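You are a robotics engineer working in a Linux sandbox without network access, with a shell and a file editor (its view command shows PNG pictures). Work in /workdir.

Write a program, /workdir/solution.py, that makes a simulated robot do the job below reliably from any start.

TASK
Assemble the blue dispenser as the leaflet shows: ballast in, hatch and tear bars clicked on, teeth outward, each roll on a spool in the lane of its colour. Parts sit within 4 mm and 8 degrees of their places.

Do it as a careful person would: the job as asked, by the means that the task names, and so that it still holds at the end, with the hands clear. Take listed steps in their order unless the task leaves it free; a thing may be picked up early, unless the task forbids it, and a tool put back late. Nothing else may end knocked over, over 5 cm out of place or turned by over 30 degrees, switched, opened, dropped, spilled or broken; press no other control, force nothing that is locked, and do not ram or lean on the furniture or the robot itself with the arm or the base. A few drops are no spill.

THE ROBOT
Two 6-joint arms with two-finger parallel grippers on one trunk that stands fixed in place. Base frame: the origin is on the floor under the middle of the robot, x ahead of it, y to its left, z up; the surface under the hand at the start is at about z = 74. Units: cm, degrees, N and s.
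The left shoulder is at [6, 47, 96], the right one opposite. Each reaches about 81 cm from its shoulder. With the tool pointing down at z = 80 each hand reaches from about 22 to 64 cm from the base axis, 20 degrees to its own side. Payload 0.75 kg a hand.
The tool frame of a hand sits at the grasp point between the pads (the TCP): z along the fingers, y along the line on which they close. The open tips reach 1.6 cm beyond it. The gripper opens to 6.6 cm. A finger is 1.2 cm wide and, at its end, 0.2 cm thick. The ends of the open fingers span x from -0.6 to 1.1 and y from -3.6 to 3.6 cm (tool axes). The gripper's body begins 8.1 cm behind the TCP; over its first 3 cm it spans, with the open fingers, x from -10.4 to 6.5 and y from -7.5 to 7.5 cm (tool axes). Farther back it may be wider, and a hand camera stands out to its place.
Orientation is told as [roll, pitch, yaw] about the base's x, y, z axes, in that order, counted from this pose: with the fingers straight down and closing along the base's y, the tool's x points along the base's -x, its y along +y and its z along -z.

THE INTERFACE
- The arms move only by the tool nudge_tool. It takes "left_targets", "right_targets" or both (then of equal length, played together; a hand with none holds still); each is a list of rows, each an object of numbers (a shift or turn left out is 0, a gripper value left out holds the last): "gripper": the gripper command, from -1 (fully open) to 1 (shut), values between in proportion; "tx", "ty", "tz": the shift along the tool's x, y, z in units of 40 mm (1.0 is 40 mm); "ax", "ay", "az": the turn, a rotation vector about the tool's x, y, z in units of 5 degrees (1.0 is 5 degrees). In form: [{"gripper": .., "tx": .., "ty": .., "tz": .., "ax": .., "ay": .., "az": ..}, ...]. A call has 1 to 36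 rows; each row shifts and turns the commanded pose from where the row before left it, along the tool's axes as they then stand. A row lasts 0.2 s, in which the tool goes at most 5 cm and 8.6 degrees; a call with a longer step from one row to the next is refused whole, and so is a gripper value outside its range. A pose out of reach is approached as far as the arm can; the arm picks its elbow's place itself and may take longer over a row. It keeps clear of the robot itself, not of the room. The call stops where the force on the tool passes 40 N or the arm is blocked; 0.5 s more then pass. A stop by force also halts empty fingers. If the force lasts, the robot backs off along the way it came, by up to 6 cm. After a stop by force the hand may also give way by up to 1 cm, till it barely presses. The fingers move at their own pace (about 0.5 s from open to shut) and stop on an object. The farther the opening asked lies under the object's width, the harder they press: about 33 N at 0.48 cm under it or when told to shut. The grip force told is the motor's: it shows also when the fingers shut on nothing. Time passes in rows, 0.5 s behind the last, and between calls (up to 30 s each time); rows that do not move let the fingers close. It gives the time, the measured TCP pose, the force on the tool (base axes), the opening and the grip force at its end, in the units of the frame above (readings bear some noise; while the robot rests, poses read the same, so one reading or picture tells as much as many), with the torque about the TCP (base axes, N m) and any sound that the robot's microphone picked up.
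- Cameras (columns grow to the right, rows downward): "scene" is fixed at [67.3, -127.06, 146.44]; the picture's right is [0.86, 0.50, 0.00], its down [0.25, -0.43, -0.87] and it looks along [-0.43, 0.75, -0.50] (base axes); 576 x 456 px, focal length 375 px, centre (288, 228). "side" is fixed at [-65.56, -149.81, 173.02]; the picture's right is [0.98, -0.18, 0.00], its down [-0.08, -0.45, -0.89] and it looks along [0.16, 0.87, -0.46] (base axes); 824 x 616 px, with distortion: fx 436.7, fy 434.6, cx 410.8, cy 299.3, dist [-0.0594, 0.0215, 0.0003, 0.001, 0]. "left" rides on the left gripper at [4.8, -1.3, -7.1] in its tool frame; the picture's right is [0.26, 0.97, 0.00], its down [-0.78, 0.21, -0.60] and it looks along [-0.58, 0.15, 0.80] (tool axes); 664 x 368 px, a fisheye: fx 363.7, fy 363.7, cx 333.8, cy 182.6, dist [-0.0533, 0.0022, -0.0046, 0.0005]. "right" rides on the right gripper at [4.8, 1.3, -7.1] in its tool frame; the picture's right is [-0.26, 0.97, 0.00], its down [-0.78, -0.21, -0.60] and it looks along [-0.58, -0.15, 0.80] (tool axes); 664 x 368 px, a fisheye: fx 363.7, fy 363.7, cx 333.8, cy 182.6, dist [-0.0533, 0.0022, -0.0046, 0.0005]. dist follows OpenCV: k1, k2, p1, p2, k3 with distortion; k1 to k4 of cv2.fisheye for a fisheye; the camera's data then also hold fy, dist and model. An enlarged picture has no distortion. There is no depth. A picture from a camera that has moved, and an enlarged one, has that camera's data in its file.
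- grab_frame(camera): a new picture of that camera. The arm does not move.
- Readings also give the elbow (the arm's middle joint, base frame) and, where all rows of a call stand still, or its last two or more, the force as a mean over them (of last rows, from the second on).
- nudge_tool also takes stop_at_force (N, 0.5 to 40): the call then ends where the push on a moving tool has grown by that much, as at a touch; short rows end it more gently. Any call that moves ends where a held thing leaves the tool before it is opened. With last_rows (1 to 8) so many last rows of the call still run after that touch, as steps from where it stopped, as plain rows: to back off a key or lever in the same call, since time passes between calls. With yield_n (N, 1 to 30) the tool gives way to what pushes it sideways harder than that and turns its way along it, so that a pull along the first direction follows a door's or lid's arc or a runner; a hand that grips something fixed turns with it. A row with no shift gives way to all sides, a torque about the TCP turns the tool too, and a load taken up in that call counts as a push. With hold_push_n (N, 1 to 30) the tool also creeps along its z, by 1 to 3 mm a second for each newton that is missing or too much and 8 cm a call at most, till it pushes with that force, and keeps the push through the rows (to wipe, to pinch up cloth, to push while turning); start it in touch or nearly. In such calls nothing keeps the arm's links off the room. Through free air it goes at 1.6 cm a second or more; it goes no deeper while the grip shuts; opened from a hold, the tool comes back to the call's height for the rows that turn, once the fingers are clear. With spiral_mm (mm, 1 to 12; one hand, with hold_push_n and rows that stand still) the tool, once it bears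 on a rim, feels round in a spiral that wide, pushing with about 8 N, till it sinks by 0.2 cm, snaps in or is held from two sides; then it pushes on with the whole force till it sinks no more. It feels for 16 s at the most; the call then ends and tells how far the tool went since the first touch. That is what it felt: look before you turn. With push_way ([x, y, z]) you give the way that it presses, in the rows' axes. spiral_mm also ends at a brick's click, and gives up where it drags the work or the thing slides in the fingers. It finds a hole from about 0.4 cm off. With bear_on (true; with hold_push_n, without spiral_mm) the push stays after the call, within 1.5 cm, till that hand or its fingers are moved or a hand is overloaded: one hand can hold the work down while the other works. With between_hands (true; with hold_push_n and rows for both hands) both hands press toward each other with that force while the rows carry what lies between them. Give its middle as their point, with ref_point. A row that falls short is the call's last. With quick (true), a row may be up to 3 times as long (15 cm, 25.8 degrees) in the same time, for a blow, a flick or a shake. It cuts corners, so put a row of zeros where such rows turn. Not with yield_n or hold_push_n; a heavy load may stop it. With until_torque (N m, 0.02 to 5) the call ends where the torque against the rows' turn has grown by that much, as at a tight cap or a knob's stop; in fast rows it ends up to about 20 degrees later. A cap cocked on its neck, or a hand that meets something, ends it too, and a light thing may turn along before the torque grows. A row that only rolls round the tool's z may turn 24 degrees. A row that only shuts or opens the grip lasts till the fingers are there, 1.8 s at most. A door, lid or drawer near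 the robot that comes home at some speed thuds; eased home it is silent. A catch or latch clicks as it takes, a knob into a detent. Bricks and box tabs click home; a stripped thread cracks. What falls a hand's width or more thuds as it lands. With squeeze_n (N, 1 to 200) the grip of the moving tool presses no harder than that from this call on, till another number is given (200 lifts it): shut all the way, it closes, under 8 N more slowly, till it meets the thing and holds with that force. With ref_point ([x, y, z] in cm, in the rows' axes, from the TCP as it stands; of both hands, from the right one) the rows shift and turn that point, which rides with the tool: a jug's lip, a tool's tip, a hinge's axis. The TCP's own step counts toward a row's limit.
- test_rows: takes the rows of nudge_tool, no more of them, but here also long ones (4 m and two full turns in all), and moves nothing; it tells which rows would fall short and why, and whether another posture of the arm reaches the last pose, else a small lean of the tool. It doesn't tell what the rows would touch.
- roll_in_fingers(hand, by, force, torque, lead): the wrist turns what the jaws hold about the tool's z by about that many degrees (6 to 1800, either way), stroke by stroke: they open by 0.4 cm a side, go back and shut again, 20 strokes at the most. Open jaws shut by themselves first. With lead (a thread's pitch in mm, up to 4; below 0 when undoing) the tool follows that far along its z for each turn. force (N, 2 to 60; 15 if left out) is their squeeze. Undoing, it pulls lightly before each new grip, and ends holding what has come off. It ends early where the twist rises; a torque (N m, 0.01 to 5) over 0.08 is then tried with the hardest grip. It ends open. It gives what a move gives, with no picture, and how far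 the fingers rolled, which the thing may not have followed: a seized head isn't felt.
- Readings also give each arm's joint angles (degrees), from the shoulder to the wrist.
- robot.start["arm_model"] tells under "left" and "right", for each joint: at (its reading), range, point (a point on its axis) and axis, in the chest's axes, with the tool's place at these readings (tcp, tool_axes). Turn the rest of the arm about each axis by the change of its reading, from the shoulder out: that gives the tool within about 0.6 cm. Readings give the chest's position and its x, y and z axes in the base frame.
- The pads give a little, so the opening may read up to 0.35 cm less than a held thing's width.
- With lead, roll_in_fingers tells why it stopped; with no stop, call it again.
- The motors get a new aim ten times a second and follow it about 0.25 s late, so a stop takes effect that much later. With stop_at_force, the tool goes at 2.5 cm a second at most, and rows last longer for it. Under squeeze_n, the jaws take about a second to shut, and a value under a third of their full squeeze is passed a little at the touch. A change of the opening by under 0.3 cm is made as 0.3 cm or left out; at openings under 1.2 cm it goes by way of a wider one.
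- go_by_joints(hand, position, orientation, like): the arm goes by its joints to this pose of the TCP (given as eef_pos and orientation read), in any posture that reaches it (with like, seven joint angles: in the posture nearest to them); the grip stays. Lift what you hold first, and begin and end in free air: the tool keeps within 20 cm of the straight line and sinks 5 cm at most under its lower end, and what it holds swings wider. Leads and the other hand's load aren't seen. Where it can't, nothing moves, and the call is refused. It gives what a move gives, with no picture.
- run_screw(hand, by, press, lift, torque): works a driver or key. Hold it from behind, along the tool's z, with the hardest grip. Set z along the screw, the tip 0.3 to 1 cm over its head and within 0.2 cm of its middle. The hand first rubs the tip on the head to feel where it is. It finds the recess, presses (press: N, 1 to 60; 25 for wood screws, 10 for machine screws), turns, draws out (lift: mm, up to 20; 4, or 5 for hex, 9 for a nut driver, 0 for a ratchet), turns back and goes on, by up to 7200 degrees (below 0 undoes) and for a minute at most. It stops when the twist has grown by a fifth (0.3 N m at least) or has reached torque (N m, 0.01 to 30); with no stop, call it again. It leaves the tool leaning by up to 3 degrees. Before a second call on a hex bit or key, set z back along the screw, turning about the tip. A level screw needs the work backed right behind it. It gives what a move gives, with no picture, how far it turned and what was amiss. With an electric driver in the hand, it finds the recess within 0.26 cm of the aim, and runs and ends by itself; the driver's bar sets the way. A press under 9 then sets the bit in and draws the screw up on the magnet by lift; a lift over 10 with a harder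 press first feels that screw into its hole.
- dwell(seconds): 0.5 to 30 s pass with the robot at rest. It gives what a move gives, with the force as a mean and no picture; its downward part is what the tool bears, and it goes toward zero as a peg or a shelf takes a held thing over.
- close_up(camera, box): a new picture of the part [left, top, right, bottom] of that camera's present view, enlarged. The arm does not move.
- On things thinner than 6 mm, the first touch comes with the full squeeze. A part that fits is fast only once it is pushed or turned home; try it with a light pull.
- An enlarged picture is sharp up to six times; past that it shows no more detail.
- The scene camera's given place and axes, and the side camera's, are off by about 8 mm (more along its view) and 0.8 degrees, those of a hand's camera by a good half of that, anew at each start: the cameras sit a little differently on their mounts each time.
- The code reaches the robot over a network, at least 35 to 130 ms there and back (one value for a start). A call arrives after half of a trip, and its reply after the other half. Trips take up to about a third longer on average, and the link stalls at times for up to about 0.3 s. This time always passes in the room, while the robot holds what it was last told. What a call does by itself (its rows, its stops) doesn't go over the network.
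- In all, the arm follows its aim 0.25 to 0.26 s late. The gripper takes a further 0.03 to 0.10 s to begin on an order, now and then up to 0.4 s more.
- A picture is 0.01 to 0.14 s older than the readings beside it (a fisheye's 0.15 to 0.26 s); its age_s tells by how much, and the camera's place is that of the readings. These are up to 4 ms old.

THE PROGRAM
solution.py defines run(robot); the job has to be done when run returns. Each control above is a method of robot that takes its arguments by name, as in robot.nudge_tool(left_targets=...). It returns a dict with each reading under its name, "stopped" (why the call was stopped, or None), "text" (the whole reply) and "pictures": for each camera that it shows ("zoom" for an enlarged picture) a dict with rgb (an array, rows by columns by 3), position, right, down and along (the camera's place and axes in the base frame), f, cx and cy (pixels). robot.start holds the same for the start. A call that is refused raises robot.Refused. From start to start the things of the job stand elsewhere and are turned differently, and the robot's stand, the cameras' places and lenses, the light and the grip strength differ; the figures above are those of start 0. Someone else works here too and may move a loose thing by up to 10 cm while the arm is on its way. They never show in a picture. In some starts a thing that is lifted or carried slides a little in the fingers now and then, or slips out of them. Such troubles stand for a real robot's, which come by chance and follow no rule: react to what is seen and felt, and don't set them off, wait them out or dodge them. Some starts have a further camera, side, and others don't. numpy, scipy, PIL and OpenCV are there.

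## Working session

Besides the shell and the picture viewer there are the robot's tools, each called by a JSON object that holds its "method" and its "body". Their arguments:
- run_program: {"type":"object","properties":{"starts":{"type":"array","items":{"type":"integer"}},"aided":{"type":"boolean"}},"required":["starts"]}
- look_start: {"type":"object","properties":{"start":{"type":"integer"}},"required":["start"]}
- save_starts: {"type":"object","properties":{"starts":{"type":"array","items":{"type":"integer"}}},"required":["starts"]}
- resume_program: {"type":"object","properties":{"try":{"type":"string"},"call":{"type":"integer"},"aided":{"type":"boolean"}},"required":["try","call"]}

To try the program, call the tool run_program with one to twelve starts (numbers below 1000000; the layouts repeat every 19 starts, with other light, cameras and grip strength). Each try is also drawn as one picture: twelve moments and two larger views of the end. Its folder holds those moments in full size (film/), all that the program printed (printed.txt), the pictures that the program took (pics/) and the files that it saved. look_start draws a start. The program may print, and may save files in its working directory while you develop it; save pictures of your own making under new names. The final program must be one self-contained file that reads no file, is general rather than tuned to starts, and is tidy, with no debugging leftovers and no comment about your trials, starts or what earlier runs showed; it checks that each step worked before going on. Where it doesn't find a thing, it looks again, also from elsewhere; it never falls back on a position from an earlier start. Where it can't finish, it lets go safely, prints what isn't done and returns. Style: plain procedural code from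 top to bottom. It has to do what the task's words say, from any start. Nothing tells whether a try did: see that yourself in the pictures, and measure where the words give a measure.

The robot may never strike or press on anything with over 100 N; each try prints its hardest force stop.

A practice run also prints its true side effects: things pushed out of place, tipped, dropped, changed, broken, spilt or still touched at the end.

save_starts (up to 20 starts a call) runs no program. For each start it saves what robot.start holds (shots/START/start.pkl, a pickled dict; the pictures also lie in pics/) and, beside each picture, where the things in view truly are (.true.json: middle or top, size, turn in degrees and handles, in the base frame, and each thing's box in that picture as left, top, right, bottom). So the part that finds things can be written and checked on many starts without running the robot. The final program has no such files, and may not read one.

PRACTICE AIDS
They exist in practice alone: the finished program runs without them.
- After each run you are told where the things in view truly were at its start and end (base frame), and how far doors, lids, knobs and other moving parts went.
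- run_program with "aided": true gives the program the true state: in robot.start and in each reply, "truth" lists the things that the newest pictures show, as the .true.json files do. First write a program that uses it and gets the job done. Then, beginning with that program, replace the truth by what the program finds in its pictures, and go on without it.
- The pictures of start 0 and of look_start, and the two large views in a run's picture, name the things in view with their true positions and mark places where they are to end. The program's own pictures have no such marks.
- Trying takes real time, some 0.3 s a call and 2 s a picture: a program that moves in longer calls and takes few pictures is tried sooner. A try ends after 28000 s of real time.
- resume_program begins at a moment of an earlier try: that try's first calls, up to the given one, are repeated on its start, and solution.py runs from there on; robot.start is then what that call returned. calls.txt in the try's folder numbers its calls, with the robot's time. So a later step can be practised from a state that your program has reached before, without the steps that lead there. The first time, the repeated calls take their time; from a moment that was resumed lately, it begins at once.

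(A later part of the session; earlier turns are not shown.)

```bash
cd /workdir && cat src/i_job.py src/e_look.py
```

```text
# ---------------------------------------------------------------- the job

WELL, LID = pose((0, -5.36, 1.05)), pose((0, -5.36, 3.34))
POSTS = [pose((x, -9.525, 6.99)) for x in LANES]
AXLES = [pose((x, 3.77, 6.92), turn("y", 90)) for x in LANES]


def loose(*kinds):
    """The things of these kinds that are not built in: first one that is held or lies on the body, then the nearest."""
    things = [thing for thing in known(*kinds) if "seat" not in thing]
    if not things:
        raise Trouble("no %s is in sight" % kinds[0])
    return sorted(things, key=lambda thing: (not thing.get("hand"), thing["T"][2, 3] < TABLE + 3, thing["T"][0, 3]))


def empty(seat):
    return all(gap(seat, thing["seat"])[0] > 0.1 for thing in STATE["things"] if "seat" in thing)


def press_home(thing):
    """Presses with the fingertips on a part that lies on its seat but has not snapped in; returns the hand."""
    hand = poke(apply(thing["T"], (0, 0, BULK[thing["kind"]][0][3])))
    snap_in(hand)
    slide(hand, lifted(tool(hand), 4))
    grip(hand, OPEN)
    if not STATE["snapped"]:
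        thing["fallen"] = True
        raise Trouble("the %s does not snap in" % thing["kind"])
    return hand


def install(thing, seats, height, extra, go_in, lift=0.0):
    """Brings a part over one of its seats in the body, sets it in by go_in, lets go and checks it."""
    body = known("body")[0]
    for _ in range(3):
        seat = seats[bring(thing, lifted(body["T"] @ seats, lift), extra)]
        if go_in(thing, line_up(thing, body, seat, height)):
            confirm(let_go(thing, extra), thing, seat)
            if go_in is click and not STATE["snapped"]:
                confirm(press_home(thing), thing, seat)
            thing.update(seat=seat, T=body["T"] @ seat)
            return
        slide(thing["hand"], lifted(tool(thing["hand"]), height + 2 - miss(thing, body["T"] @ seat)[1]))
        see_held(thing)
    raise Trouble("the %s does not go in" % thing["kind"])


def enter_well(ballast, place):
    return sink(ballast, place, 2.0, 0.35, (4, 6, 9))


def fit_ballast(seat):
    install(loose("ballast")[0], alike("ballast", seat), 3.4, 0.38, enter_well, 1.25)


def fit_hatch(seat):
    install(loose("hatch")[0], alike("hatch", seat), 0.9, 1.0, click)


def fit_bar(_):
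    install(loose("bar")[0], np.array([post for post in POSTS if empty(post)]), 1.0, 1.0, click)


def room_for_roll(T, *without):
    """How far a roll that is lowered to T keeps from everything but the board and these things."""
    points = T[:3, 3] + np.vstack([circle(radius, z) for radius in (3.6, 4.5, 5.4) for z in (-1, 0.5, 2.5, 4.5)])
    return min(distances(other, points).min() for other in standing(*without) if other["kind"] != "board")


def ready_spools(roll):
    return [spool for spool in known("spool") if in_hole(spool) and room_for_roll(spool["T"], spool, roll) > 0.2]


def stand_spool(spool):
    """Moves a spool into a hole of the board, where a roll can be slipped over it, or aside if none is free."""
    board = loose("board")[0]
    rooms = [room_for_roll(hole, spool) for hole in holes()]
    free = [hole for hole, room in zip(holes(), rooms) if room > max(0.2, max(rooms) / 2)]
    if not free:
        return move_away(spool, board)
    seats = inv(board["T"]) @ np.vstack([alike("spool", hole) for hole in free])
    for radius in (0.2, 0.35):
        seat = seats[bring(spool, board["T"] @ seats, 1.4)]
        place = peek(spool, board, seat, 1.3)
        for spot in pose([(0, 0, 0)] + circle(radius, 0, 6)) @ place:
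            hover(spool, spot, 1.2)
            if sink(spool, spot, 0.7, 0.35, (3,)):
                hand = let_go(spool, 1.4)
                spool["T"] = board["T"] @ seat
                see_standing(spool, close_view(hand, outline(spool)))
                return
    raise Trouble("the spool does not go into the board")


def push_home(roll, spool, picture):
    """Looks whether a roll has slid all the way down its spool, and pushes on its high side until it has;
    the two then count as one reel."""
    for _ in range(4):
        fits = [refine("roll", lifted(spool["T"], height), picture, UNSETTLED) for height in (0, 0.7, 1.4, 2.1, 2.8)]
        quality, T = best_fit(fits + [refine("roll", lifted(spool["T"], 1.8), picture, TUMBLED)])
        if quality < SURE:
            break
        roll.update(T=T, fallen=True)
        rim, flush = apply(T, circle(4.25, 1.5)), see_standing(spool, picture)[2, 3] + 1.5
        if rim[:, 2].max() < flush + 0.35:
            forget(spool)
            roll.update(kind="reel", T=spool["T"], fallen=False)
            return
        if rim[:, 2].max() > flush + 2.3:
            break
        hand = poke(rim[rim[:, 2].argmax()])
        for height in (0.3, 4.5):
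            slide(hand, lifted(tool(hand), flush + height - apply(tool(hand), hand_points(0))[:, 2].min()), step=0.3)
        grip(hand, OPEN)
        picture = look_at(roll["T"][:3, 3])
    raise Trouble("the roll does not slide down its spool")


def over_spool(roll, place):
    """Lowers a roll, held gently so that it is round, until the inner finger nears the spool;
    tells whether it went on straight."""
    hand, pinch = roll["hand"], pose(roll["hold"]["point"])
    grip(hand, 0, squeeze_n=10)
    hover(roll, place, 3.6)
    depth = 2.0 - apply(inv(roll["in_hand"]), hand_points(roll["width"]))[:, 2].min()
    if dip(roll, place, 2.35) > 3.3 or dip(roll, place, depth) > 2.4:
        return False
    picture = among_others(close_view(hand, outline(roll)), roll)
    guesses = [where(roll) @ pinch @ pose(axes=turn("x", angle)) @ inv(pinch) for angle in (0, -6, -12)]
    return tipped(best_fit(refine("roll", T, picture, UNSETTLED, T @ pinch) for T in guesses)[1]) < 6


def slip_on(roll):
    """Puts a roll on a spool that stands in the board."""
    spools, seats = ready_spools(roll), alike("roll", np.eye(4))
    if not spools:
        move_away(roll, loose("board")[0])
        raise Trouble("no spool stands ready in the board")
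    for _ in range(3):
        index = bring(roll, np.vstack([lifted(spool["T"] @ seats, 2.2) for spool in spools]), 1.6)
        spool = spools[index // len(seats)]
        place = peek(roll, spool, seats[index % len(seats)], 3.5)
        if over_spool(roll, place):
            return push_home(roll, spool, close_view(let_go(roll, 1.2), outline(roll)))
        grip(roll["hand"], 0, squeeze_n=200)
        slide(roll["hand"], lifted(tool(roll["hand"]), 5.5 - miss(roll, place)[1]))
        see_held(roll)
    raise Trouble("the roll does not go over the spool")


def enter_lane(reel, place):
    """The roll goes between the walls first, trying to either side if it lands on one;
    then the spool, which is square in the fingers, finds its notches."""
    for aside in (0, 0.25, -0.25, 0.5, -0.5):
        spot = place @ pose((0, 0, aside))
        if aside:
            hover(reel, spot, 8.0)
        if sink(reel, spot, 6.8, 5.3, (2, 3), ()):
            if miss(reel, spot)[1] > 2.2:
                reel["in_hand"] = squared(reel)
                hover(reel, spot, 3.0)
            return miss(reel, spot)[1] < 0.4 or sink(reel, spot, 2.2, 0.7, (4, 4, 5, 6))
    return False


def fit_roll(seat):
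    lane = LANES.index(seat[0, 3])
    roll = min(loose("roll", "reel"), key=lambda thing: norm(thing["colour"] - STATE["lane colours"][lane]))
    if norm(roll["colour"] - STATE["lane colours"], axis=1).argmin() != lane:
        raise Trouble("no roll of this lane's colour is in sight")
    for spool in sorted(known("spool"), key=lambda spool: (not spool.get("hand"), gap(where(spool), where(roll))[0])):
        apart = np.inf if roll.get("hand") else norm((where(spool) - roll["T"])[:2, 3])
        if roll["kind"] == "reel":
            break
        if in_hole(spool) and apart < 0.6 and tipped(roll["T"]) < 7:
            push_home(roll, spool, look_at(roll["T"][:3, 3]))
        elif (apart < 8 and not in_hole(spool)) or not ready_spools(roll):
            stand_spool(spool)
    if roll["kind"] == "roll":
        slip_on(roll)
    install(roll, either_way_up(seat), 8.2, 1.0, enter_lane)


STEPS = [("the ballast", fit_ballast, WELL), ("the hatch", fit_hatch, LID)] + [("a tear bar", fit_bar, post) for post in POSTS] \
    + [("the roll of lane %d" % (lane + 1), fit_roll, axle) for lane, axle in enumerate(AXLES)]


def steps_left():
    return [step for step in STEPS if empty(step[2])]


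def recover():
    """Puts down what is held, but for a reel that would come apart, and looks at the whole table again."""
    for thing in held():
        if thing["kind"] != "reel":
            set_aside(thing)
    take_stock(take_survey(whole_table()))


def attempt(step, seat):
    """Does a step, looking at everything again after each mishap."""
    for tries in range(6):
        try:
            if tries:
                recover()
            return step(seat)
        except Trouble as trouble:
            print("Looking again, as %s." % trouble)
    raise Trouble("a step failed again and again")


def run(robot):
    wake_up(robot)
    try:
        STATE["things"].append(find_body())
        learn_arms(known("body")[0])
        take_stock(take_survey(whole_table()))
        while steps_left():
            attempt(*steps_left()[0][1:])
    except Exception as trouble:
        print("Stopped, as %s. Not done: %s." % (trouble, ", ".join(step[0] for step in steps_left())))
    for hand in HANDS:
        try:
            if ARM[hand]["holds"]:
                set_aside(ARM[hand]["holds"])
            park(hand)
        except (Trouble, robot.Refused) as trouble:
            print("The %s hand could not be taken away, as %s." % (hand, trouble))


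# ---------------------------------------------------------------- close looks at known things

ON_TOP = np.array([0.5, 0.5, 0.12, 0.4, 0.4, 5])     # how far a thing may be from where it is expected
UNSETTLED = np.array([0.3, 0.3, 0.3, 4, 4, 4])
TUMBLED = np.array([0.5, 0.5, 0.9, 9, 9, 6])
IN_HAND = np.array([0.3, 0.06, 0.3, 2, 6, 2])        # this one in the axes of the fingertips
SURE = 0.45                                          # the least share of matching edges in a fit that can be trusted


def screened(picture, things):
    """The picture, knowing that these things hide what lies behind them."""
    screens = [(inv(where(thing)) @ picture["camera"], MODELS[thing["kind"]]["planes"]) for thing in things]
    return dict(picture, screens=picture["screens"] + screens)


def among_others(picture, thing):
    """The picture, knowing what may stand before a thing."""
    line = np.linspace(picture["camera"][:3, 3], where(thing)[:3, 3], 8)
    return screened(picture, [other for other in STATE["things"] if other is not thing and other["kind"] != "board"
                              and norm(line - where(other)[:3, 3], axis=1).min() < 16])


def refine(kind, T, picture, spread, frame=None):
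    """Fits a thing that may have gone from T by about spread, along and about the axes of a frame.
    Returns the match and its pose."""
    model, to_camera = MODELS[kind], inv(picture["camera"])
    T, frame = to_camera @ T, to_camera @ (pose(T[:3, 3]) if frame is None else frame)
    reaches = (12, 9, 7, 5, 4, 3, 4) if picture["f"] / norm(T[:3, 3]) > 20 else (4, 3, 3, 2)
    starts = [*explore(model, picture, T, spread, frame)[:5:2], np.zeros(6)]
    fits = [fit(model, picture, T, spread, reaches, frame, six) for six in starts]
    marks = [quality - 0.012 * norm(to_six(inv(frame) @ found @ inv(T) @ frame) / spread) ** 2 for quality, found in fits]
    quality, found = fits[np.argmax(marks)]
    return quality, picture["camera"] @ found


def evidence(kind, fitted, picture):
    """How many of a picture's edges a fit explains."""
    quality, T = fitted
    return (quality - 0.35) * len(visible(MODELS[kind], picture, inv(picture["camera"]) @ T)["points"])


def move(thing, T):
    """Notes a standing thing's new place; the parts that sit in the body go with it."""
    thing["T"] = T if thing.get("fallen") else slid(thing["T"], T)
    for part in STATE["things"] if thing["kind"] == "body" else ():
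        if "seat" in part:
            part["T"] = thing["T"] @ part["seat"]


def see_standing(thing, picture):
    """The pose of a standing thing as this picture shows it."""
    kind, picture, spread = thing["kind"], among_others(picture, thing), UNSETTLED if thing.get("fallen") else ON_TOP
    guesses = [thing["T"]] + [turned(thing["T"], 180)] * (kind == "bar" and not thing.get("fallen"))
    fits = [refine(kind, T, picture, spread) for T in guesses]
    if best_fit(fits)[0] < SURE + 0.2:
        fits += [refine(kind, T, picture, spread * (2.5, 2.5, 1, 1, 1, 2.5)) for T in guesses]
    if best_fit(fits)[0] < SURE + 0.1:
        fits += [refine(kind, pose(shift) @ thing["T"], picture, spread * (1, 1, 2, 1, 1, 1)) for shift in circle(1.0, 0, 6)]
    quality, T = best_fit(fits)
    if quality < SURE:
        if kind != "body":
            forget(thing)
        raise Trouble("the %s is not where it was" % kind)
    move(thing, T)
    return T


def squared(thing):
    """How a held thing lies in the tool frame when the pads bear flat on it."""
    T, hold = thing["in_hand"], thing["hold"]
    line = T[:3, hold["axis"]]
    T = pose(TIP, Rotation.align_vectors([(0, np.sign(line[1]), 0)], [line])[0].as_matrix()) @ pose(-TIP) @ T
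    return pose((0, -apply(T, hold["point"])[1], 0)) @ T


def held_shape(thing):
    return "pinched " * (thing["kind"] in ("roll", "reel") and thing["hold"]["axis"] == 1) + thing["kind"]


def see_held(thing, picture=None):
    """Measures how a thing lies in the fingers, between which it may have slid or swung."""
    hand, kind = thing["hand"], held_shape(thing)
    picture, tips = among_others(picture or close_view(hand, outline(thing)), thing), tool(hand) @ pose(TIP)
    fits = [refine(kind, where(thing), picture, UNSETTLED, tips)] if thing["hold"]["rough"] else []
    thing["in_hand"] = squared(thing)
    fits.append(refine(kind, where(thing), picture, IN_HAND, tips))
    for swing in (0, 20, -20, 45, -45, 70, -70):
        if best_fit(fits)[0] < SURE + (0.2 if abs(swing) < 30 else 0):
            T = tips @ pose(axes=turn("y", swing)) @ inv(tips) @ where(thing)
            fits.append(refine(kind, T, picture, 2 * IN_HAND, tips))
    quality, T = best_fit(fits)
    if quality < SURE - 0.1:
        raise Trouble("the %s cannot be made out in the fingers" % kind)
    for axis in "xy" if kind == "bar" and thing.get("tumbled") and not thing["hold"]["rough"] else "":
        flipped = refine(kind, T @ pose((0, 0, 1.11), turn(axis, 180)), picture, 2 * IN_HAND, tips)
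        if evidence(kind, flipped, picture) > 1.15 * evidence(kind, (quality, T), picture):
            raise Trouble("the bar is upside down in the fingers")
    thing["in_hand"] = inv(tool(hand)) @ T
```

```bash
cd /workdir && cat src/f_survey.py; cat cy.py
```

```text
# ---------------------------------------------------------------- finding things on the table

FINE, LEVELS, FIELD = 0.2, np.arange(0, 4.6, 0.5), np.array([330, 500])
WANTED = {"roll": 3, "spool": 3, "board": 1, "hatch": 1, "ballast": 1, "bar": 3}
RESTS = {"roll": [pose((0, 0, 1.5))], "spool": [pose((0, 0, 2.2)), pose((0, 0, 2.7))], "board": [pose()],
         "hatch": [pose()], "ballast": [pose()], "bar": [pose()]}


def take_survey(places):
    """Pictures of these places, each from the hand on its side or else from the one that is free."""
    pictures = []
    for hand in HANDS[::-1]:
        for x, y in places:
            if ((y > 0) == (hand == "left") or held()) and not ARM[hand]["holds"] and go_and_see(hand, (x, y, TABLE), 40):
                pictures.append(wide_view(hand))
    return pictures


def whole_table():
    rows = [[(x, known("body")[0]["T"][1, 3] + y) for x in (34, 51, 68)] for y in (32, 15, -4, -22, -40)]
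    return [place for i, row in enumerate(rows) for place in row[::(-1) ** i]]


def bare_table(pictures):
    """For each cell, the share of the pictures that show the table's own warm colour there."""
    near = norm(PLAN - known("body")[0]["T"][:2, 3], axis=2) < 32
    votes, views = np.zeros(GRID), np.zeros(GRID)
    for hand in {picture["hand"] for picture in pictures}:
        plans = [on_plan(picture, np.log(picture["rgb"] + np.float32(8)), TABLE)
                 for picture in pictures if picture["hand"] == hand]
        sample = np.vstack([colours[shown & near] for colours, shown in plans])
        usual = ARM[hand].setdefault("table", np.median(sample[sample[:, 0] - sample[:, 2] > 0.05], axis=0))
        for colours, shown in plans:
            red, green, blue = np.moveaxis(colours, 2, 0)
            least = np.where((usual[0] > np.log(235)) & (red > np.log(260)), 0.03, 0.6 * (usual[0] - usual[2]))
            votes += shown * ((red - blue > least) & (np.abs(2 * green - red - blue) < 0.35) & (red > usual[0] - 0.55))
            views += shown
    return votes / np.maximum(views, 1)


def map_clutter(bare):
    """Takes what is neither bare table nor a known thing for a heap that rises from its rim."""
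    table = widened(~widened(bare < 0.3, 2), 2)
    within = np.maximum.accumulate(table, axis=0) & np.maximum.accumulate(table[:, ::-1], axis=1)[:, ::-1]
    things = covered(standing())
    odd = ndimage.binary_opening(bare < np.select([widened(things, 1.5), widened(things, 7)], [0, 0.3], 0.65))
    behind = np.maximum.accumulate(~widened(~(odd & within), 2.5), axis=0)
    unknown = odd & (within | behind) & (PLAN[..., 0] > 33) | (PLAN[..., 0] > 88)
    heap = ndimage.distance_transform_edt(~widened(~widened(unknown, 2.5), 2.5)) * CELL
    STATE["clutter"] = TABLE + np.where(PLAN[..., 0] < 18.5, 9.5, np.minimum(2.5 * (heap > 0) + 1.5 * heap, 27))
    patches = ndimage.label(ndimage.binary_opening(bare > 0.8, iterations=2) | widened(things, 2))[0]
    top = ndimage.binary_fill_holes(patches == patches[tuple(cells(known("body")[0]["T"][:3, 3]))])
    STATE["tabletop"] |= ~widened(~top, 2.5) | footprint(np.vstack([outline(thing) for thing in standing()]))


def edge_volume(pictures, corner):
    """Edges that the pictures agree on, at each height over the table; an edge's angle is twice its normal's."""
    coarse = corner + FINE * (np.moveaxis(np.indices(FIELD // 5), 0, -1) * 5 + 2)
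    edges, views = np.zeros((len(LEVELS), *FIELD), np.complex64), np.zeros((len(LEVELS), *FIELD), np.float32)
    for picture, (i, level) in itertools.product(pictures, enumerate(LEVELS)):
        points = apply(inv(picture["camera"]), np.c_[coarse.reshape(-1, 2), np.full(coarse[..., 0].size, TABLE + level)])
        shown = ndimage.binary_erosion(in_sight(picture, points).reshape(FIELD // 5)).repeat(5, 0).repeat(5, 1)
        at = cv2.resize(project(picture, points).astype(np.float32).reshape(coarse.shape), None, fx=5, fy=5)
        image = cv2.remap(picture["smooth"], at, None, cv2.INTER_LINEAR)
        slope = np.sum(np.square(cv2.Sobel(image, cv2.CV_32F, 0, 1) + 1j * cv2.Sobel(image, cv2.CV_32F, 1, 0)), axis=2)
        edges[i] += shown * slope / (np.abs(slope) + 12)
        views[i] += shown
    return ndimage.gaussian_filter(edges / np.maximum(views, 2), (0, 0.8, 0.8))


def likely_places(kind, edges, corner, count, bonus):
    """The poses at which a kind of thing best fits the edges, each with its score."""
    model = MODELS[kind].get("from_afar", MODELS[kind])
    step = 360 if kind in ROUND else min(40 / norm(model["points"], axis=1).max(), 15)
    padded = np.pad(edges, ((0, 0), (80, 80), (80, 80)))
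    in_hole = np.zeros(FIELD + 160)
    for spool in known("spool", "reel") if kind == "board" else ():
        cv2.circle(in_hole, np.round((spool["T"][:2, 3] - corner) / FINE + 80).astype(int)[::-1].tolist(), 2, 0.1, -1)
    poses, best, which = [], np.zeros(FIELD), np.zeros(FIELD, int)
    for rest in RESTS[kind]:
        seen = thinned(model, ~hidden(model["planes"], model["points"], apply(inv(rest), (0, 0, 60))))
        seen = thinned(seen, np.random.default_rng(0).permutation(len(seen["points"]))[:120])
        for yaw in np.arange(0, 360 if kind == "bar" else 180, step):
            T = flat(0, 0, yaw, 0) @ rest
            points, ways = apply(T, seen["points"]), seen["ways"] @ T[:3, :3].T
            spots = np.round(points[:, [2, 0, 1]] / (0.5, FINE, FINE) + (0, 80, 80)).astype(int)
            spots = spots.clip(0, (len(LEVELS) - 1, 160, 160))
            normals = (-np.square(ways[:, 0] - 1j * ways[:, 1]) / len(ways)).astype(np.complex64)
            score = bonus + sum(padded[i, u:u + FIELD[0], v:v + FIELD[1]] * normal
                                for (i, u, v), normal in zip(spots, normals)).real
            for u, v in np.round(np.outer(HOLES, T[:2, 1]) / FINE + 80).astype(int):
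                score += in_hole[u:u + FIELD[0], v:v + FIELD[1]]
            best, which = np.maximum(best, score), np.where(score > best, len(poses), which)
            poses.append(T)
    peaks = np.argwhere((best == ndimage.maximum_filter(best, 15)) & (best > 0.1))
    peaks = peaks[np.argsort(-best[tuple(peaks.T)])[:count]]
    return [(best[tuple(peak)], flat(*(corner + FINE * peak), 0) @ poses[which[tuple(peak)]]) for peak in peaks]


def best_views(thing, pictures):
    """The pictures that show most of a thing, the nearest first."""
    shares = [in_sight(picture, apply(inv(picture["camera"]), outline(thing))).mean() for picture in pictures]
    ranks = [norm(picture["camera"][:3, 3] - thing["T"][:3, 3]) - 100 * share for picture, share in zip(pictures, shares)]
    return [pictures[i] for i in np.argsort(ranks)[:3] if shares[i] >= 0.5]


def colour_at(points, pictures):
    """Red and blue against green at points of the room."""
    samples = []
    for picture in pictures:
        local = apply(inv(picture["camera"]), points)
        pixels = project(picture, local)[in_sight(picture, local)].round().astype(int)
        samples.append(np.log(picture["rgb"][pixels[:, 1], pixels[:, 0]] + 8.0))
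    red, green, blue = np.median(np.vstack(samples), axis=0)
    return np.array([red - green, blue - green])


def read_lane_colours(pictures):
    body = known("body")[0]
    pictures = [screened(picture, [body]) for picture in pictures]
    STATE["lane colours"] = [colour_at(apply(body["T"], [(x + along, -2.82, 3.85) for along in np.linspace(-1, 1, 9)]), pictures)
                             for x in LANES]


def missing(kind):
    return max(0, WANTED[kind] - len(known(kind, "reel") if kind in ROUND else known(kind)))


def add(thing, pictures):
    if thing["kind"] == "roll":
        thing["colour"] = colour_at(apply(thing["T"], circle(4.75, 1.5)), best_views(thing, pictures) or pictures)
    STATE["things"].append(thing)


def recognise(pictures, bare):
    """Adds the things that the job needs and that are not known yet, as far as the pictures show them."""
    corner = np.array([18, known("body")[0]["T"][1, 3] - 54])
    edges = edge_volume(pictures, corner)
    field = tuple(np.moveaxis(cells(corner + FINE * np.moveaxis(np.indices(FIELD), 0, -1)), -1, 0))
    for kind in filter(missing, WANTED):
        others = [thing for thing in standing() if thing["kind"] != "board" and not (kind == "spool" and thing["kind"] == "roll")]
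        taken = widened(covered(others), 0.5)
        blank = taken if kind in ROUND else taken | widened(~widened(bare > 0.3, 3.5), 4)
        islands = (ndimage.gaussian_filter(bare, 4) - ndimage.gaussian_filter(bare, 1)) * ~blank * (kind == "bar") / 3
        views = [screened(picture, others) for picture in pictures]
        found = []
        for score, T in likely_places(kind, edges * ~blank[field], corner, missing(kind) + 3, islands[field]):
            thing = dict(kind=kind, T=T)
            fits = [refine(kind, T, picture, ON_TOP) for picture in best_views(thing, views)]
            if fits:
                move(thing, best_fit(fits)[1])
                own = footprint(outline(thing))
                ring = widened(own, 2) & ~widened(own, 1) & ~taken
                apart = (np.sum(bare[ring] > 0.3) + 1) / (ring.sum() + 2) - np.mean(bare[own] > 0.3)
                score += np.mean([quality for quality, _ in fits]) + (0.25 if kind in ("roll", "board") else apart / 2)
                found.append((score, len(found), thing))
        for score, _, thing in sorted(found, reverse=True):
            alone = all(norm((thing["T"] - other["T"])[:2, 3]) > 2.5 for other in known(kind))
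            if alone and missing(kind) and score > (1.0 if kind == "board" else 1.15):
                add(thing, views)


def ways_to_lie(kind, place, level):
    """Poses in which a thing that has fallen may lie on a level or on something low: for each lean, every turn."""
    angles = (0, 14, 28, 90) if kind in ROUND else (0, 62, 180, 270) if kind == "bar" else (0, 90, 135, 180, 225, 270)
    for axes in [turn("x", angle) for angle in angles] + [turn("y", 90), turn("y", -90)] * (kind == "bar"):
        corners = np.vstack(hulls(dict(kind=kind))) @ axes.T
        lying = pose(-np.r_[corners.mean(0)[:2], corners[:, 2].min() - 0.6 * (kind in ROUND)], axes)
        yield np.array([flat(*place, yaw, level) @ lying for yaw in range(0, 360, 6)])


def deck():
    """The corners of the flat part of the body between its posts and its lanes."""
    body = known("body")[0]
    return apply(body["T"], hulls(body)[0][1::2])


def lying_poses(kind, place, picture):
    """The best match and pose that a picture shows near a place, for each way in which a thing may lie."""
    fits = [refine(kind, where(roll), picture, TUMBLED)
            for roll in known("roll") if kind == "spool" and norm(where(roll)[:2, 3] - place) < 5]
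    camera, eye = picture["camera"], picture["camera"][:3, 3]
    scale = picture["f"] / norm(eye - (*place, TABLE))
    shrink = int(1 + scale * np.ptp(MODELS[kind]["points"][:, 0]) / 55)
    on_deck = footprint(deck())
    for level in [TABLE] + [deck()[0, 2]] * bool(widened(on_deck, 7)[tuple(cells(place))]):
        for way in ways_to_lie(kind, place, level):
            spread = TUMBLED if kind in ROUND else UNSETTLED if tipped(way[0]) or level > TABLE else ON_TOP
            found = search(MODELS[kind], picture, inv(camera) @ way, 7 * scale, shrink)
            for T in unlike(found, found, 1, 20)[:2 if kind in ROUND else 4]:
                T = camera @ T
                T[:3, 3] = eye + (T[:3, 3] - eye) * (way[0, 2, 3] - eye[2]) / (T[2, 3] - eye[2])
                if on_deck[tuple(cells(T[:3, 3]))] == (level > TABLE):
                    fits.append(refine(kind, T, picture, spread))
    return [(quality, T) for quality, T in fits if quality >= SURE
            and all(gap(T, where(twin))[0] > (3.5 if kind in ROUND else 2) for twin in known(kind, "reel"))]


def inspect(kind, place):
    """Looks closely from two sides for a thing that may lie any way up near a place, and adds it if it is there."""
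    pictures, found, point = [], [], np.r_[place, TABLE + 1]
    for slant in (0, 35):
        try:
            picture = look_at(point, 10, slant)
        except Trouble:
            return
        picture = screened(picture, [thing for thing in STATE["things"] if thing["kind"] != "board"])
        found += [(evidence(kind, fitted, picture), fitted[1]) for fitted in lying_poses(kind, point[:2], picture)]
        if not found:
            return
        point = best_fit(found)[1][:3, 3]
        pictures.append(picture)
    checks = [[refine(kind, T, picture, UNSETTLED / 2) for picture in pictures] for _, T in found]
    totals = np.array([sum(evidence(kind, fitted, picture) for fitted, picture in zip(fits, pictures)) for fits in checks])
    best = np.argmax(totals * [1.3 if tipped(T) < 5 else 1 for _, T in found])
    if totals[best] > 25 and min(quality for quality, _ in checks[best]) > SURE + 0.1:
        T = found[best][1]
        T = T @ pose(axes=turn("x", 180 * (kind in ROUND and T[2, 2] < 0)))
        rests = [flat(*T[:2, 3], heading(T[:3, 0])) @ rest for rest in RESTS[kind]]
        rest = min(rests, key=lambda rest: gap(rest, T)[0])
        fallen = gap(rest, T)[0] > 0.4 or tipped(T) > 5
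        add(dict(kind=kind, T=T if fallen else rest, fallen=fallen, tumbled=True), pictures)


def odd_places(bare):
    """Places on the table where something lies that is not known, beginning where a thing was last lost."""
    unexplained = STATE["tabletop"] & (bare < 0.6) & ~widened(covered(standing()), 1.5)
    amount = ndimage.gaussian_filter(unexplained.astype(float), 2 / CELL)
    lost = STATE.get("lost at", known("body")[0]["T"][:2, 3])
    places = sorted(PLAN[(amount == ndimage.maximum_filter(amount, 17)) & (amount > 0.03)], key=lambda place: norm(place - lost))
    return [lost] + places[:6] + [deck().mean(0)[:2]]


def holes():
    return [board["T"] @ pose((0, y, 2.7)) for board in known("board") for y in HOLES]


def in_hole(spool):
    return not (spool.get("hand") or spool.get("fallen")) and spool["T"][2, 3] > TABLE + 2.5


def still_there(thing, pictures):
    fits = [refine(thing["kind"], thing["T"], among_others(picture, thing), ON_TOP) for picture in best_views(thing, pictures)]
    if fits and best_fit(fits)[0] >= SURE and thing["kind"] == "board":
        move(thing, best_fit(fits)[1])
    return not fits or best_fit(fits)[0] >= SURE


def take_stock(pictures):
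    """Brings the list of things and the map of the table up to date."""
    body = known("body")[0]
    if not still_there(body, pictures):
        move(body, find_body()["T"])
    if "lane colours" not in STATE:
        read_lane_colours(pictures)
    for thing in standing(body):
        if "seat" not in thing and not still_there(thing, pictures):
            forget(thing)
    bare, sure = bare_table(pictures), list(STATE["things"])
    recognise(pictures, bare)
    map_clutter(bare)
    for thing in standing(*sure):
        if "lost at" in STATE and thing["kind"] != "board":
            STATE["things"] = [other for other in STATE["things"] if other is not thing]
            inspect(thing["kind"], thing["T"][:2, 3])
    for place, kind in itertools.product(odd_places(bare), WANTED):
        if missing(kind) and kind != "board":
            inspect(kind, place)
    for spool in known("spool"):
        if not spool.get("fallen"):
            spool["T"][2, 3] = TABLE + (2.7 if any(norm((hole - spool["T"])[:2, 3]) < 2 for hole in holes()) else 2.2)
    map_clutter(bare)
exec(open('/workdir/ld.py').read())
ims=[];stats={}
for d in sorted(sum([glob.glob('runs/%s_start*'%r) for r in sys.argv[1:]],[])):
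    L=pickle.load(open(d+'/log.pkl','rb'));cps=sorted(glob.glob(d+'/cp_*.pkl'));arm,st,_=pickle.load(open(cps[-1],'rb'));ARM.update(arm);STATE.update(st)
    body=footprint(outline(known('body')[0]));top=STATE['tabletop']
    im=np.dstack([top*70+body*120,top*70,top*70+(STATE['clutter']>TABLE)*60]).astype(np.uint8)[20:190,50:310];im=cv2.resize(im,None,fx=2,fy=2,interpolation=cv2.INTER_NEAREST)
    load_={};prev=None
    for e in L:
        if e['kind']=='pic':
            load_={h:(k,inv(e['tool'] if h==e['pic']['hand'] else e['other'])@T) for k,T,h in e['things'] if h};continue
        for h in HANDS:
            if h in load_ and h+'_targets' in e['kw'] and prev and 'hold_push_n' not in e['kw']:
                if e['r'][h+'_grasp_force']<5: load_.pop(h);continue
                k,ih=load_[h];T=forward(h,prev['arm'][h]['command'])[0];P=[]
                for r in e['kw'][h+'_targets']:
                    T=T@from_six(np.array([r.get(n,0) for n in('tx','ty','tz','ax','ay','az')])*[4,4,4,5,5,5]);q=backward(h,T)
                    if not np.isnan(q).any(): P.append((true_pose(h,q)@ih)[:3,3])
                P=np.array(P)
                if len(P)<2 or norm(P[-1]-P[0])<5: continue
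                for a,b in zip(P,P[1:]):
                    c=tuple(cells(b));l=norm(b-a);stats.setdefault(k,[]).append((l,b[2]-TABLE,not top[c],body[c]))
                    col={'spool':(0,255,255),'roll':(0,255,0),'reel':(255,0,255)}.get(k,(200,200,200))
                    cv2.line(im,*[tuple(((cells(p)-(20,50))*2)[::-1].tolist()) for p in(a,b)],col,1)
        prev=e
    cv2.putText(im,d[5:],(4,330),0,.6,(255,255,255),1);ims.append(im)
for k,v in stats.items():
    v=np.array(v,float);w=v[:,0];print(k,'len/run %.0f'%(w.sum()/len(ims)),'height %.1f off %.2f overbody %.2f'%tuple(w@v[:,1:]/w.sum()),'speed %.1f'%(5*w@w/w.sum()), 'h>15: %.2f'%(w@(v[:,1]>15)/w.sum()))
mont(ims[:12],'v/a.png',4,440)
```

```bash
cd /workdir && ls runs | tail -30; d=$(ls -d runs/035*102*); echo $d; ls $d | head -20; cat $d/printed.txt | head -30; wc -l $d/calls.txt; ls $d/pics | wc -l
```

```text
033_start64
033_start65
033_start68
033_start72
033_start73
033_start93
034_start76
034_start77
034_start78
034_start80
034_start85
034_start86
034_start87
034_start88
034_start89
034_start90
034_start92
034_start94
035_start100
035_start101
035_start102
035_start103
035_start104
035_start105
035_start106
035_start107
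035_start108
035_start109
035_start110
035_start111
runs/035_start102
calls.txt
film
film.png
pics
printed.txt
solution.py
Looking again, as the spool slipped out of the fingers.
Looking again, as no spool stands ready in the board.
Looking again, as no spool stands ready in the board.
Looking again, as no spool stands ready in the board.
Looking again, as no spool stands ready in the board.
Looking again, as no spool stands ready in the board.
Stopped, as a step failed again and again. Not done: the roll of lane 3.
859 runs/035_start102/calls.txt
524
```

```bash
cd /workdir && cat src/g_plan.py
```

```text
# ---------------------------------------------------------------- choosing grasps

LAST_RESORT = 150
TILTS = (0, 14, -14, 26, -26, 36, -36, 44, -44, 50, -50)
# Where the fingertips go, the axis along which they close, the width there, the opening to come with, a cost.
PINCHES = {"ballast": [((0, 0, 1.4), 1, 1.15, 2.4, 0), ((0, 0, 1.35), 0, 4.95, OPEN, 5)],
           "hatch": [((0, 0, 0.92), 1, 1.15, 3.0, 0), ((0, 0, 0.92), 0, 4.25, 6.0, 5)],
           "bar": [((0, 0, 0.3), 0, 3.35, 5.0, 0), ((0, -0.3, 0.35), 1, 2.0, 3.8, 20)],
           "spool": [((0, 0, 0.5), 1, 1.6, 3.2, 0)],
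           "roll": [((0, 4.615, 0.4), 1, 1.5, 3.4, 0)], "reel": [((0, 4.355, 0.42), 1, 1.9, 3.4, 0)]}
FINGERTIPS = ((0, 0, 0), 1, 0, 0, 0)
ROUGH_PINCHES = {"ballast": [((x, 0, 0.6), *across, 0) for x in (-3.7, 3.7) for across in ((1, 2.75, 4.6), (2, 1.15, 2.8))]
                 + [((0, 0, 1.65), 1, 1.15, 3.0, 0), ((0, 0, 1.65), 0, 4.95, OPEN, 0)],
                 "hatch": [((x, 0, 0.55), 1, 3.7, 5.4, 0) for x in (-4.2, 4.2)]
                 + [((x, 0, 0.37), 2, 0.7, 2.2, 0) for x in (-3.8, 3.8)]
                 + [((0, 0, 1.25), 1, 1.15, 3.0, 0), ((0, 0, 1.25), 0, 4.25, 6.0, 0)],
                 "bar": [((0, 0, 0.55), 0, 3.35, 4.5, 0), ((0, -0.25, 0.6), 1, 2.0, 3.4, 0), ((0, 0, 0.55), 2, 1.1, 2.6, 0)],
                 "spool": [((0, 0, 0.85), 1, 1.6, 3.2, 0), ((0, 2.9, 0), 2, 3.0, 5.0, 0)],
                 "roll": [((0, 4.615, 0.7), 1, 1.5, 3.4, 0), ((0, 4.3, 0), 2, 3.0, 5.0, 0)],
                 "reel": [((0, 4.355, 0.75), 1, 2.0, 3.4, 0), ((0, 3.3, 0), 2, 3.0, 5.4, 0)]}


def grasp(pinch, tip, axes, cost, out, rough=False):
    """A way to hold a thing, in the thing's frame: G is the tool's pose, out the way by which it comes and goes."""
    return dict(zip(("point", "axis", "width", "opening"), pinch), G=pose(tip - axes @ TIP, axes), cost=pinch[4] + cost,
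                out=np.array(out), rough=rough)


def backed(hold, distance):
    return pose(distance * hold["out"]) @ hold["G"]


def grasps_from_above(kind):
    """Grasps for a thing that stands upright; each may lean about the line on which the fingers close."""
    result = []
    for pinch, tilt, flip in itertools.product(PINCHES[kind], TILTS, (0, 180)):
        axes = turn("z", 90 * (pinch[1] == 0) + flip) @ DOWN @ turn("y", tilt)
        tip = pinch[0] + np.r_[0.55 * (kind in ("roll", "reel")) * axes[:2, 2], 0.5 * abs(axes[2, 0])]
        hard_to_measure = kind == "bar" and 0 < tilt < 45
        result.append(grasp(pinch, tip, axes, (tilt / 25) ** 2 + 2 * hard_to_measure, (0, 0, 1)))
    return result


def pokes():
    """Ways to bring the shut fingertips down on the origin."""
    leans = [turn("z", yaw) @ DOWN @ turn("y", tilt) for yaw in range(0, 360, 20) for tilt in TILTS]
    return [grasp(FINGERTIPS, np.sign(axes[2, 0]) * axes[:, 0] / 2, axes, 10 * axes[2, 0] ** 2, (0, 0, 1)) for axes in leans]


def grasps_across_faces():
    """Grasps over both faces of a roll and the rim of its spool."""
    pinch = ((0, 3.15, 0), 2, 3.0, OPEN, 0)
    leans = [(turn("z", skew) @ turn("x", 90) @ turn("z", flip), (skew / 10) ** 2)
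             for skew in (0, 12, -12, 24, -24) for flip in (0, 180)]
    return [dict(grasp(pinch, pinch[0], axes, cost, -axes[:, 2]), height=10.7) for axes, cost in leans]


def rough_grasps(thing):
    """Grasps, some of them askew, that only serve to fetch a thing that has fallen over or lies in a tight place."""
    lying, result = thing["T"][:3, :3], []
    samples = STATE["random"].uniform((-1, -1, -52, -0.4), (1, 1, 52, 0.7), (1200, 4))
    for pinch, (skew, slant, tilt, depth), flip in itertools.product(ROUGH_PINCHES[thing["kind"]], samples, (0, 180)):
        line, skew, slant = lying[:, pinch[1]], skew * (16 if pinch[1] == 0 else 32), 24 * slant * abs(slant)
        rise = np.degrees(np.arcsin(line[2].clip(-1, 1))) + slant
        overlap = 0.55 + depth + np.radians(0.3 * abs(tilt) - 0.5 * pinch[2] * abs(slant))
        if abs(rise) < 50 and overlap > 0.35:
            level = lying.T @ turn("z", heading(line) - 90 + skew) @ turn("x", rise)
            axes = level @ turn("z", flip) @ DOWN @ turn("y", tilt)
            cost = (tilt / 25) ** 2 + (skew / 12) ** 2 + (slant / 6) ** 2 + ((1.1 - overlap) / 0.25) ** 2
            result.append(grasp(pinch, pinch[0] - depth * level[:, 2], axes, cost, level[:, 2], True))
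    return result


def alike(kind, T):
    """The poses in which a thing looks the same as at T."""
    angles = range(0, 360, 10) if kind in ROUND else (0,) if kind == "bar" else (0, 180)
    return np.array([T @ flat(0, 0, angle, 0) for angle in angles])


def distances(thing, points):
    """How near each point comes to a thing's solids; below zero inside."""
    local = apply(inv(thing["T"]), points)
    corners = np.vstack(hulls(thing))
    near = np.all((local > corners.min(0) - 2) & (local < corners.max(0) + 2), axis=1)
    result = np.full(len(points), 2.0)
    if near.any():
        solids = MODELS[thing["kind"]]["planes"]
        result[near] = np.min([(local[near] @ own[:, :3].T + own[:, 3]).max(1) for own in solids], axis=0)
    return result


def crowding(T, opening, things, ground):
    """How tight the room is round a hand at T; infinite where it would touch something."""
    own = hand_points(opening)
    points, margin = apply(T, own), 0.07 * (TIP[2] - own[:, 2])
    if headroom(points - np.outer(margin, (0, 0, 1)), ground) < 0.2:
        return np.inf
    room = min([1.0] + [(distances(thing, points) - margin).min() for thing in things])
    return np.inf if room < 0.08 else 0.3 / room - 0.3


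def effort(hand, poses, height=4.5):
    """The strain of coming down to these poses from a height."""
    return np.maximum(strain(hand, poses), strain(hand, lifted(poses, height)))


def options_for(holds, poses, things, extra=None, hands=HANDS):
    """For each hand and grasp that works at one of a thing's poses: (cost, hand, grasp, the index of the pose)."""
    ground, result = heights(0.5, ()), []
    for hand, hold in itertools.product(hands, holds):
        opening = hold["opening"] if extra is None else min(OPEN, hold["width"] + extra)
        costs, best = effort(hand, poses @ hold["G"], hold.get("height", 4.5)) + hold["cost"] / 2, (np.inf,)
        for i in np.argsort(costs):
            if costs[i] >= best[0]:
                break
            cost = costs[i] + crowding(poses[i] @ hold["G"], opening, things, ground)
            best = (cost, hand, hold, i) if cost < best[0] else best
        result += [best] * (len(best) > 1)
    return sorted(result, key=lambda option: option[0])


def free_spots(thing):
    """Poses in which a thing can be put down on the table, by place and turn, and how tight each is; infinite if it is taken."""
    room = ndimage.distance_transform_edt(widened(STATE["tabletop"], 2) & (heights(0.5, standing(thing)) <= TABLE)) * CELL
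    sampled = np.all(cells(PLAN) % np.where(room < 5, 2, 4)[..., None] == 0, axis=2)
    places = PLAN[sampled & STATE["tabletop"] & (room > 1.5) & (PLAN[..., 0] < 76)]
    turns = np.array([flat(0, 0, yaw) @ RESTS[thing["kind"]][0] for yaw in range(0, 360, 15)])
    spots = pose(np.c_[places, np.zeros(len(places))])[:, None] @ turns
    corners = np.array(hulls(thing)[0])
    rim = np.vstack([(corners + np.roll(corners, shift, axis=0)) / 2 for shift in (0, 4)] + [corners / 2])
    points = np.moveaxis(spots[..., :2, :3] @ rim.T + spots[..., :2, 3:], -2, -1)
    spare = room[tuple(np.moveaxis(cells(points), -1, 0))].min(-1)
    return spots[spare.any(1)], np.where(spare > 0, 6 / (spare + 0.1), np.inf)[spare.any(1)]


def stopover(thing, picks, places):
    """Where to put a thing down between one of the picks and one of the grasps that can place it."""
    spots, tight = free_spots(thing)
    things, ground, drop = standing(thing), heights(0.5, ()), 0.8 if thing.get("hand") else 0.2
    first, second = (np.array([cost + (tight + hold["cost"]) / 2 + effort(hand, spots @ hold["G"])
                               for cost, hand, hold, _ in options]) for options in (picks, places))
    then = np.broadcast_to(second.min(0).argmin(1)[:, None] if thing["kind"] in ROUND else np.arange(tight.shape[1]), tight.shape)
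    totals = first.min(0) + np.take_along_axis(second.min(0), then, 1) + 0.03 * norm(spots[..., :2, 3] - (32, 0), axis=-1)

    def roomiest(options, costs, T):
        shortlist = [(costs[k] - costs.min(), options[k]) for k in np.argsort(costs)[:8] if costs[k] < np.inf]
        return cheapest((cost + crowding(T @ option[2]["G"], option[2]["opening"], things, ground), option)
                        for cost, option in shortlist)[:2]

    best = (np.inf, None, None)
    for i, j in zip(*np.unravel_index(np.argsort(totals, axis=None)[:600], totals.shape)):
        if totals[i, j] >= best[0]:
            break
        cost, pick = roomiest(picks, first[:, i, j], lifted(spots[i, j], drop))
        if totals[i, j] + cost < best[0]:
            cost += totals[i, j] + roomiest(places, second[:, i, then[i, j]], spots[i, then[i, j]])[0]
            best = (cost, pick, spots[i, j]) if cost < best[0] else best
    return best


def held_grasp(thing):
    """The grasp in which a thing is held, as last measured."""
    return dict(thing["hold"], G=inv(thing["in_hand"]), cost=0)


def either_way_up(T):
    return np.vstack([alike("roll", T), alike("roll", T @ pose(axes=turn("y", 180)))])


def partners(kind, given, offers):
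    """Which of the offered (cost, grasp) leave room for a hand that holds on: (cost, turn of the thing, grasp)."""
    leaving = cKDTree(np.vstack([apply(backed(given, back), hand_points(opening))
                                 for back, opening in ((0, given["width"]), (0, given["opening"]), (2, given["opening"]))]))
    result = []
    for cost, hold in offers:
        own = hand_points(hold["opening"])
        for spin in either_way_up(np.eye(4)) if kind in ROUND else alike(kind, np.eye(4)):
            room = min((leaving.query(apply(spin @ backed(hold, back), own), distance_upper_bound=6)[0] + 0.15 * own[:, 2]).min()
                       for back in (0, 3, 6))
            if room > (1.0 if kind == "bar" else 1.4):
                result.append((cost + hold["cost"] / 2 + 2 / room, spin, hold))
    return result


def meeting(thing, pick, offers):
    """Where the other hand can take a thing over, in one of the offered (cost, grasp). Returns a cost and
    the thing's pose there, the turn of the thing to which the grasp applies, and the grasp."""
    _, giver, given, _ = pick
    options, ground, reel = partners(thing["kind"], given, offers), heights(2.0), thing["kind"] == "reel"
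    if not options:
        return np.inf, None
    angles = STATE["random"].uniform((-180, 90 * reel, -180), (180, 180 - 90 * reel, 180), (30000, 3))
    poses = pose(STATE["random"].uniform((26, -20, 82), (52, 20, 104), (30000, 3)),
                 Rotation.from_euler("ZYZ", angles, degrees=True).as_matrix())

    def awkward(hand, hold, at):
        cost = np.maximum(*(strain(hand, at @ backed(hold, back)) for back in (0, 6)))
        return cost + (reel and hold["axis"] == 2) * (np.arccos(at[..., 2, 1].clip(-1, 1)) / 0.6) ** 2

    def in_free_air(hand, T, points):
        return headroom(arm_points(hand, joints_for(hand, T), points), ground) > 3

    laden, empty = hand_points(OPEN, dict(thing, in_hand=inv(given["G"]))), hand_points(OPEN)
    off_table = widened(~STATE["tabletop"], 4)[tuple(cells(poses[:, :3, 3]).T)]
    giving = awkward(giver, given, poses) + (poses[:, 2, 3] - 82) / 6 + (poses[:, 1, 3] / 12) ** 2 + 4 * off_table
    best = [i for i in np.argsort(giving)[:1200] if giving[i] < np.inf and in_free_air(giver, poses[i] @ given["G"], laden)]
    totals = np.array([cost + giving[best] + awkward(OTHER[giver], hold, poses[best] @ spin) for cost, spin, hold in options])
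    for i, j in zip(*np.unravel_index(np.argsort(totals, axis=None)[:1000], totals.shape)) if best else ():
        T, (_, spin, hold) = poses[best[j]], options[i]
        if totals[i, j] < np.inf and in_free_air(OTHER[giver], T @ spin @ hold["G"], empty):
            return totals[i, j], (T, spin, hold)
    return np.inf, None


def cheapest(ways):
    return min(ways, key=lambda way: way[0], default=(np.inf, None, None, None))


def varied(picks):
    """Those of the picks, the best first, that differ in their hand, pinch or lean."""
    return unlike(picks, [pose(SHOULDER[hand]) @ hold["G"] for _, hand, hold, _ in picks], 2, 30)


def detours(thing, picks, holds, places, stuck):
    """Ways from the picks to a grasp that can place the thing, by way of the table or of the other hand.
    For a thing that is stuck, or as a last resort, any spot will do where it can be taken properly."""
    ways, proper = [], [(45 if stuck else LAST_RESORT, hand, hold, None) for hand in HANDS for hold in holds[:18]]
    for targets in (places, proper) if picks and thing["kind"] != "reel" else ():
        cost, pick, spot = stopover(thing, picks[:20] + varied(picks[20:])[:20], targets)
        ways.append((cost + 8, pick, "put down", spot))
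    for count, pick in enumerate(varied(picks)[:70]):
        if count >= 12 and cheapest(ways)[0] < 50:
            break
        direct = [(place[0], place[2]) for place in places if place[1] != pick[1]]
        for toll, offers in ((10, direct[:12]), (26 + places[0][0], [(0, hold) for hold in holds if hold["cost"] % 5 < 2.2])):
            toll += pick[0] + (0 if thing["kind"] in ("roll", "reel") else 20)
            if toll + 3 < cheapest(ways)[0]:
                cost, detail = meeting(thing, pick, offers)
                ways.append((toll + cost, pick, "pass", detail))
    return ways


def plan(thing, goals, extra):
    """A cost, the pick to begin with, and what to do once the thing is held: ("place", the index of a goal),
    ("put down", a spot on the table) or ("pass", a meeting with the other hand)."""
    kind, upright, things = thing["kind"], grasps_from_above(thing["kind"]), standing(thing)
    holds = grasps_across_faces() if kind == "reel" else upright
    places = options_for(holds, goals, things, extra)
    if not places:
        raise Trouble("no hand reaches the place of the %s" % kind)
    if thing.get("hand"):
        hold = held_grasp(thing)
        picks = [(0, thing["hand"], hold, None)]
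        usable = [] if hold["rough"] or (kind == "reel" and hold["axis"] != 2) else [hold]
        ways = [(place[0] - 8, picks[0], "place", place[3])
                for place in options_for(usable, goals, things, extra, [thing["hand"]])]
    else:
        poses = alike(kind, thing["T"])
        picks = options_for(upright, poses, things) if thing["T"][2, 2] > 0.85 else []
        ways = [(pick[0] + place[0], pick, "place", place[3]) for pick in picks for place in places
                if pick[1] == place[1] and pick[2] is place[2]]
    stuck = all(pick[2]["rough"] for pick in picks)
    if cheapest(ways)[0] > 14:
        ways += detours(thing, picks, holds, places, stuck)
    if cheapest(ways)[0] > 60 and not thing.get("hand"):
        ways += detours(thing, options_for(rough_grasps(thing), poses, things + [thing]), holds, places, stuck)
    return cheapest(ways)
```

```bash
cd /workdir && d=runs/035_start102; head -c 600 $d/calls.txt; echo ...; grep -n -i "left the\|leaves\|slip\|stopp" $d/calls.txt | head; ls $d/pics | sed -n '1,6p'; ls $d/film; sed -n '560,600p' $d/calls.txt | cut -c1-200
```

```text
1 3.1 s nudge_tool
2 7.5 s nudge_tool
3 7.5 s grab_frame
4 9.6 s nudge_tool
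5 9.7 s close_up
6 19.3 s nudge_tool
7 21.3 s nudge_tool
8 21.3 s close_up
9 23.8 s nudge_tool
10 23.8 s close_up
11 26.2 s nudge_tool
12 26.3 s close_up
13 31.7 s nudge_tool
14 31.8 s close_up
15 35.4 s nudge_tool
16 35.5 s close_up
17 39.3 s nudge_tool
18 39.3 s close_up
19 42.2 s nudge_tool
20 42.3 s close_up
21 48.3 s nudge_tool
22 52.8 s nudge_tool
23 52.8 s close_up
24 55.5 s nudge_tool
25 55.5 s close_up
26 58.9 s nudge_tool
27 59.0 s close_up
28 66.2 s nudge_tool
29 66.3 s close_up
30 69.7 s nudge_tool
31 69.8 ...
000_left.json
000_left.png
000_right.json
000_right.png
000_scene.json
000_scene.png
00_0s.png
01_48s.png
02_136s.png
03_247s.png
04_396s.png
05_554s.png
06_852s.png
07_1176s.png
08_1473s.png
09_1751s.png
10_2174s.png
11_2496s.png
560 1353.4 s nudge_tool
561 1353.5 s grab_frame
562 1355.7 s nudge_tool
563 1355.7 s grab_frame
564 1357.6 s nudge_tool
565 1357.6 s grab_frame
566 1359.8 s nudge_tool
567 1359.9 s grab_frame
568 1362.3 s nudge_tool
569 1362.4 s grab_frame
570 1364.6 s nudge_tool
571 1364.7 s grab_frame
572 1366.7 s nudge_tool
573 1366.8 s grab_frame
574 1371.3 s nudge_tool
575 1376.6 s nudge_tool
576 1376.6 s grab_frame
577 1378.8 s nudge_tool
578 1378.9 s grab_frame
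579 1380.9 s nudge_tool
580 1381.0 s grab_frame
581 1383.4 s nudge_tool
582 1383.5 s grab_frame
583 1385.7 s nudge_tool
584 1385.8 s grab_frame
585 1388.2 s nudge_tool
586 1388.2 s grab_frame
587 1406.5 s nudge_tool
588 1410.1 s nudge_tool
589 1410.1 s close_up
590 1424.6 s nudge_tool
591 1424.7 s close_up
592 1438.8 s nudge_tool
593 1438.9 s close_up
594 1453.7 s nudge_tool
595 1453.8 s close_up
596 1473.3 s nudge_tool
597 1473.4 s close_up
598 1487.6 s nudge_tool
599 1492.2 s nudge_tool
600 1492.3 s close_up
```

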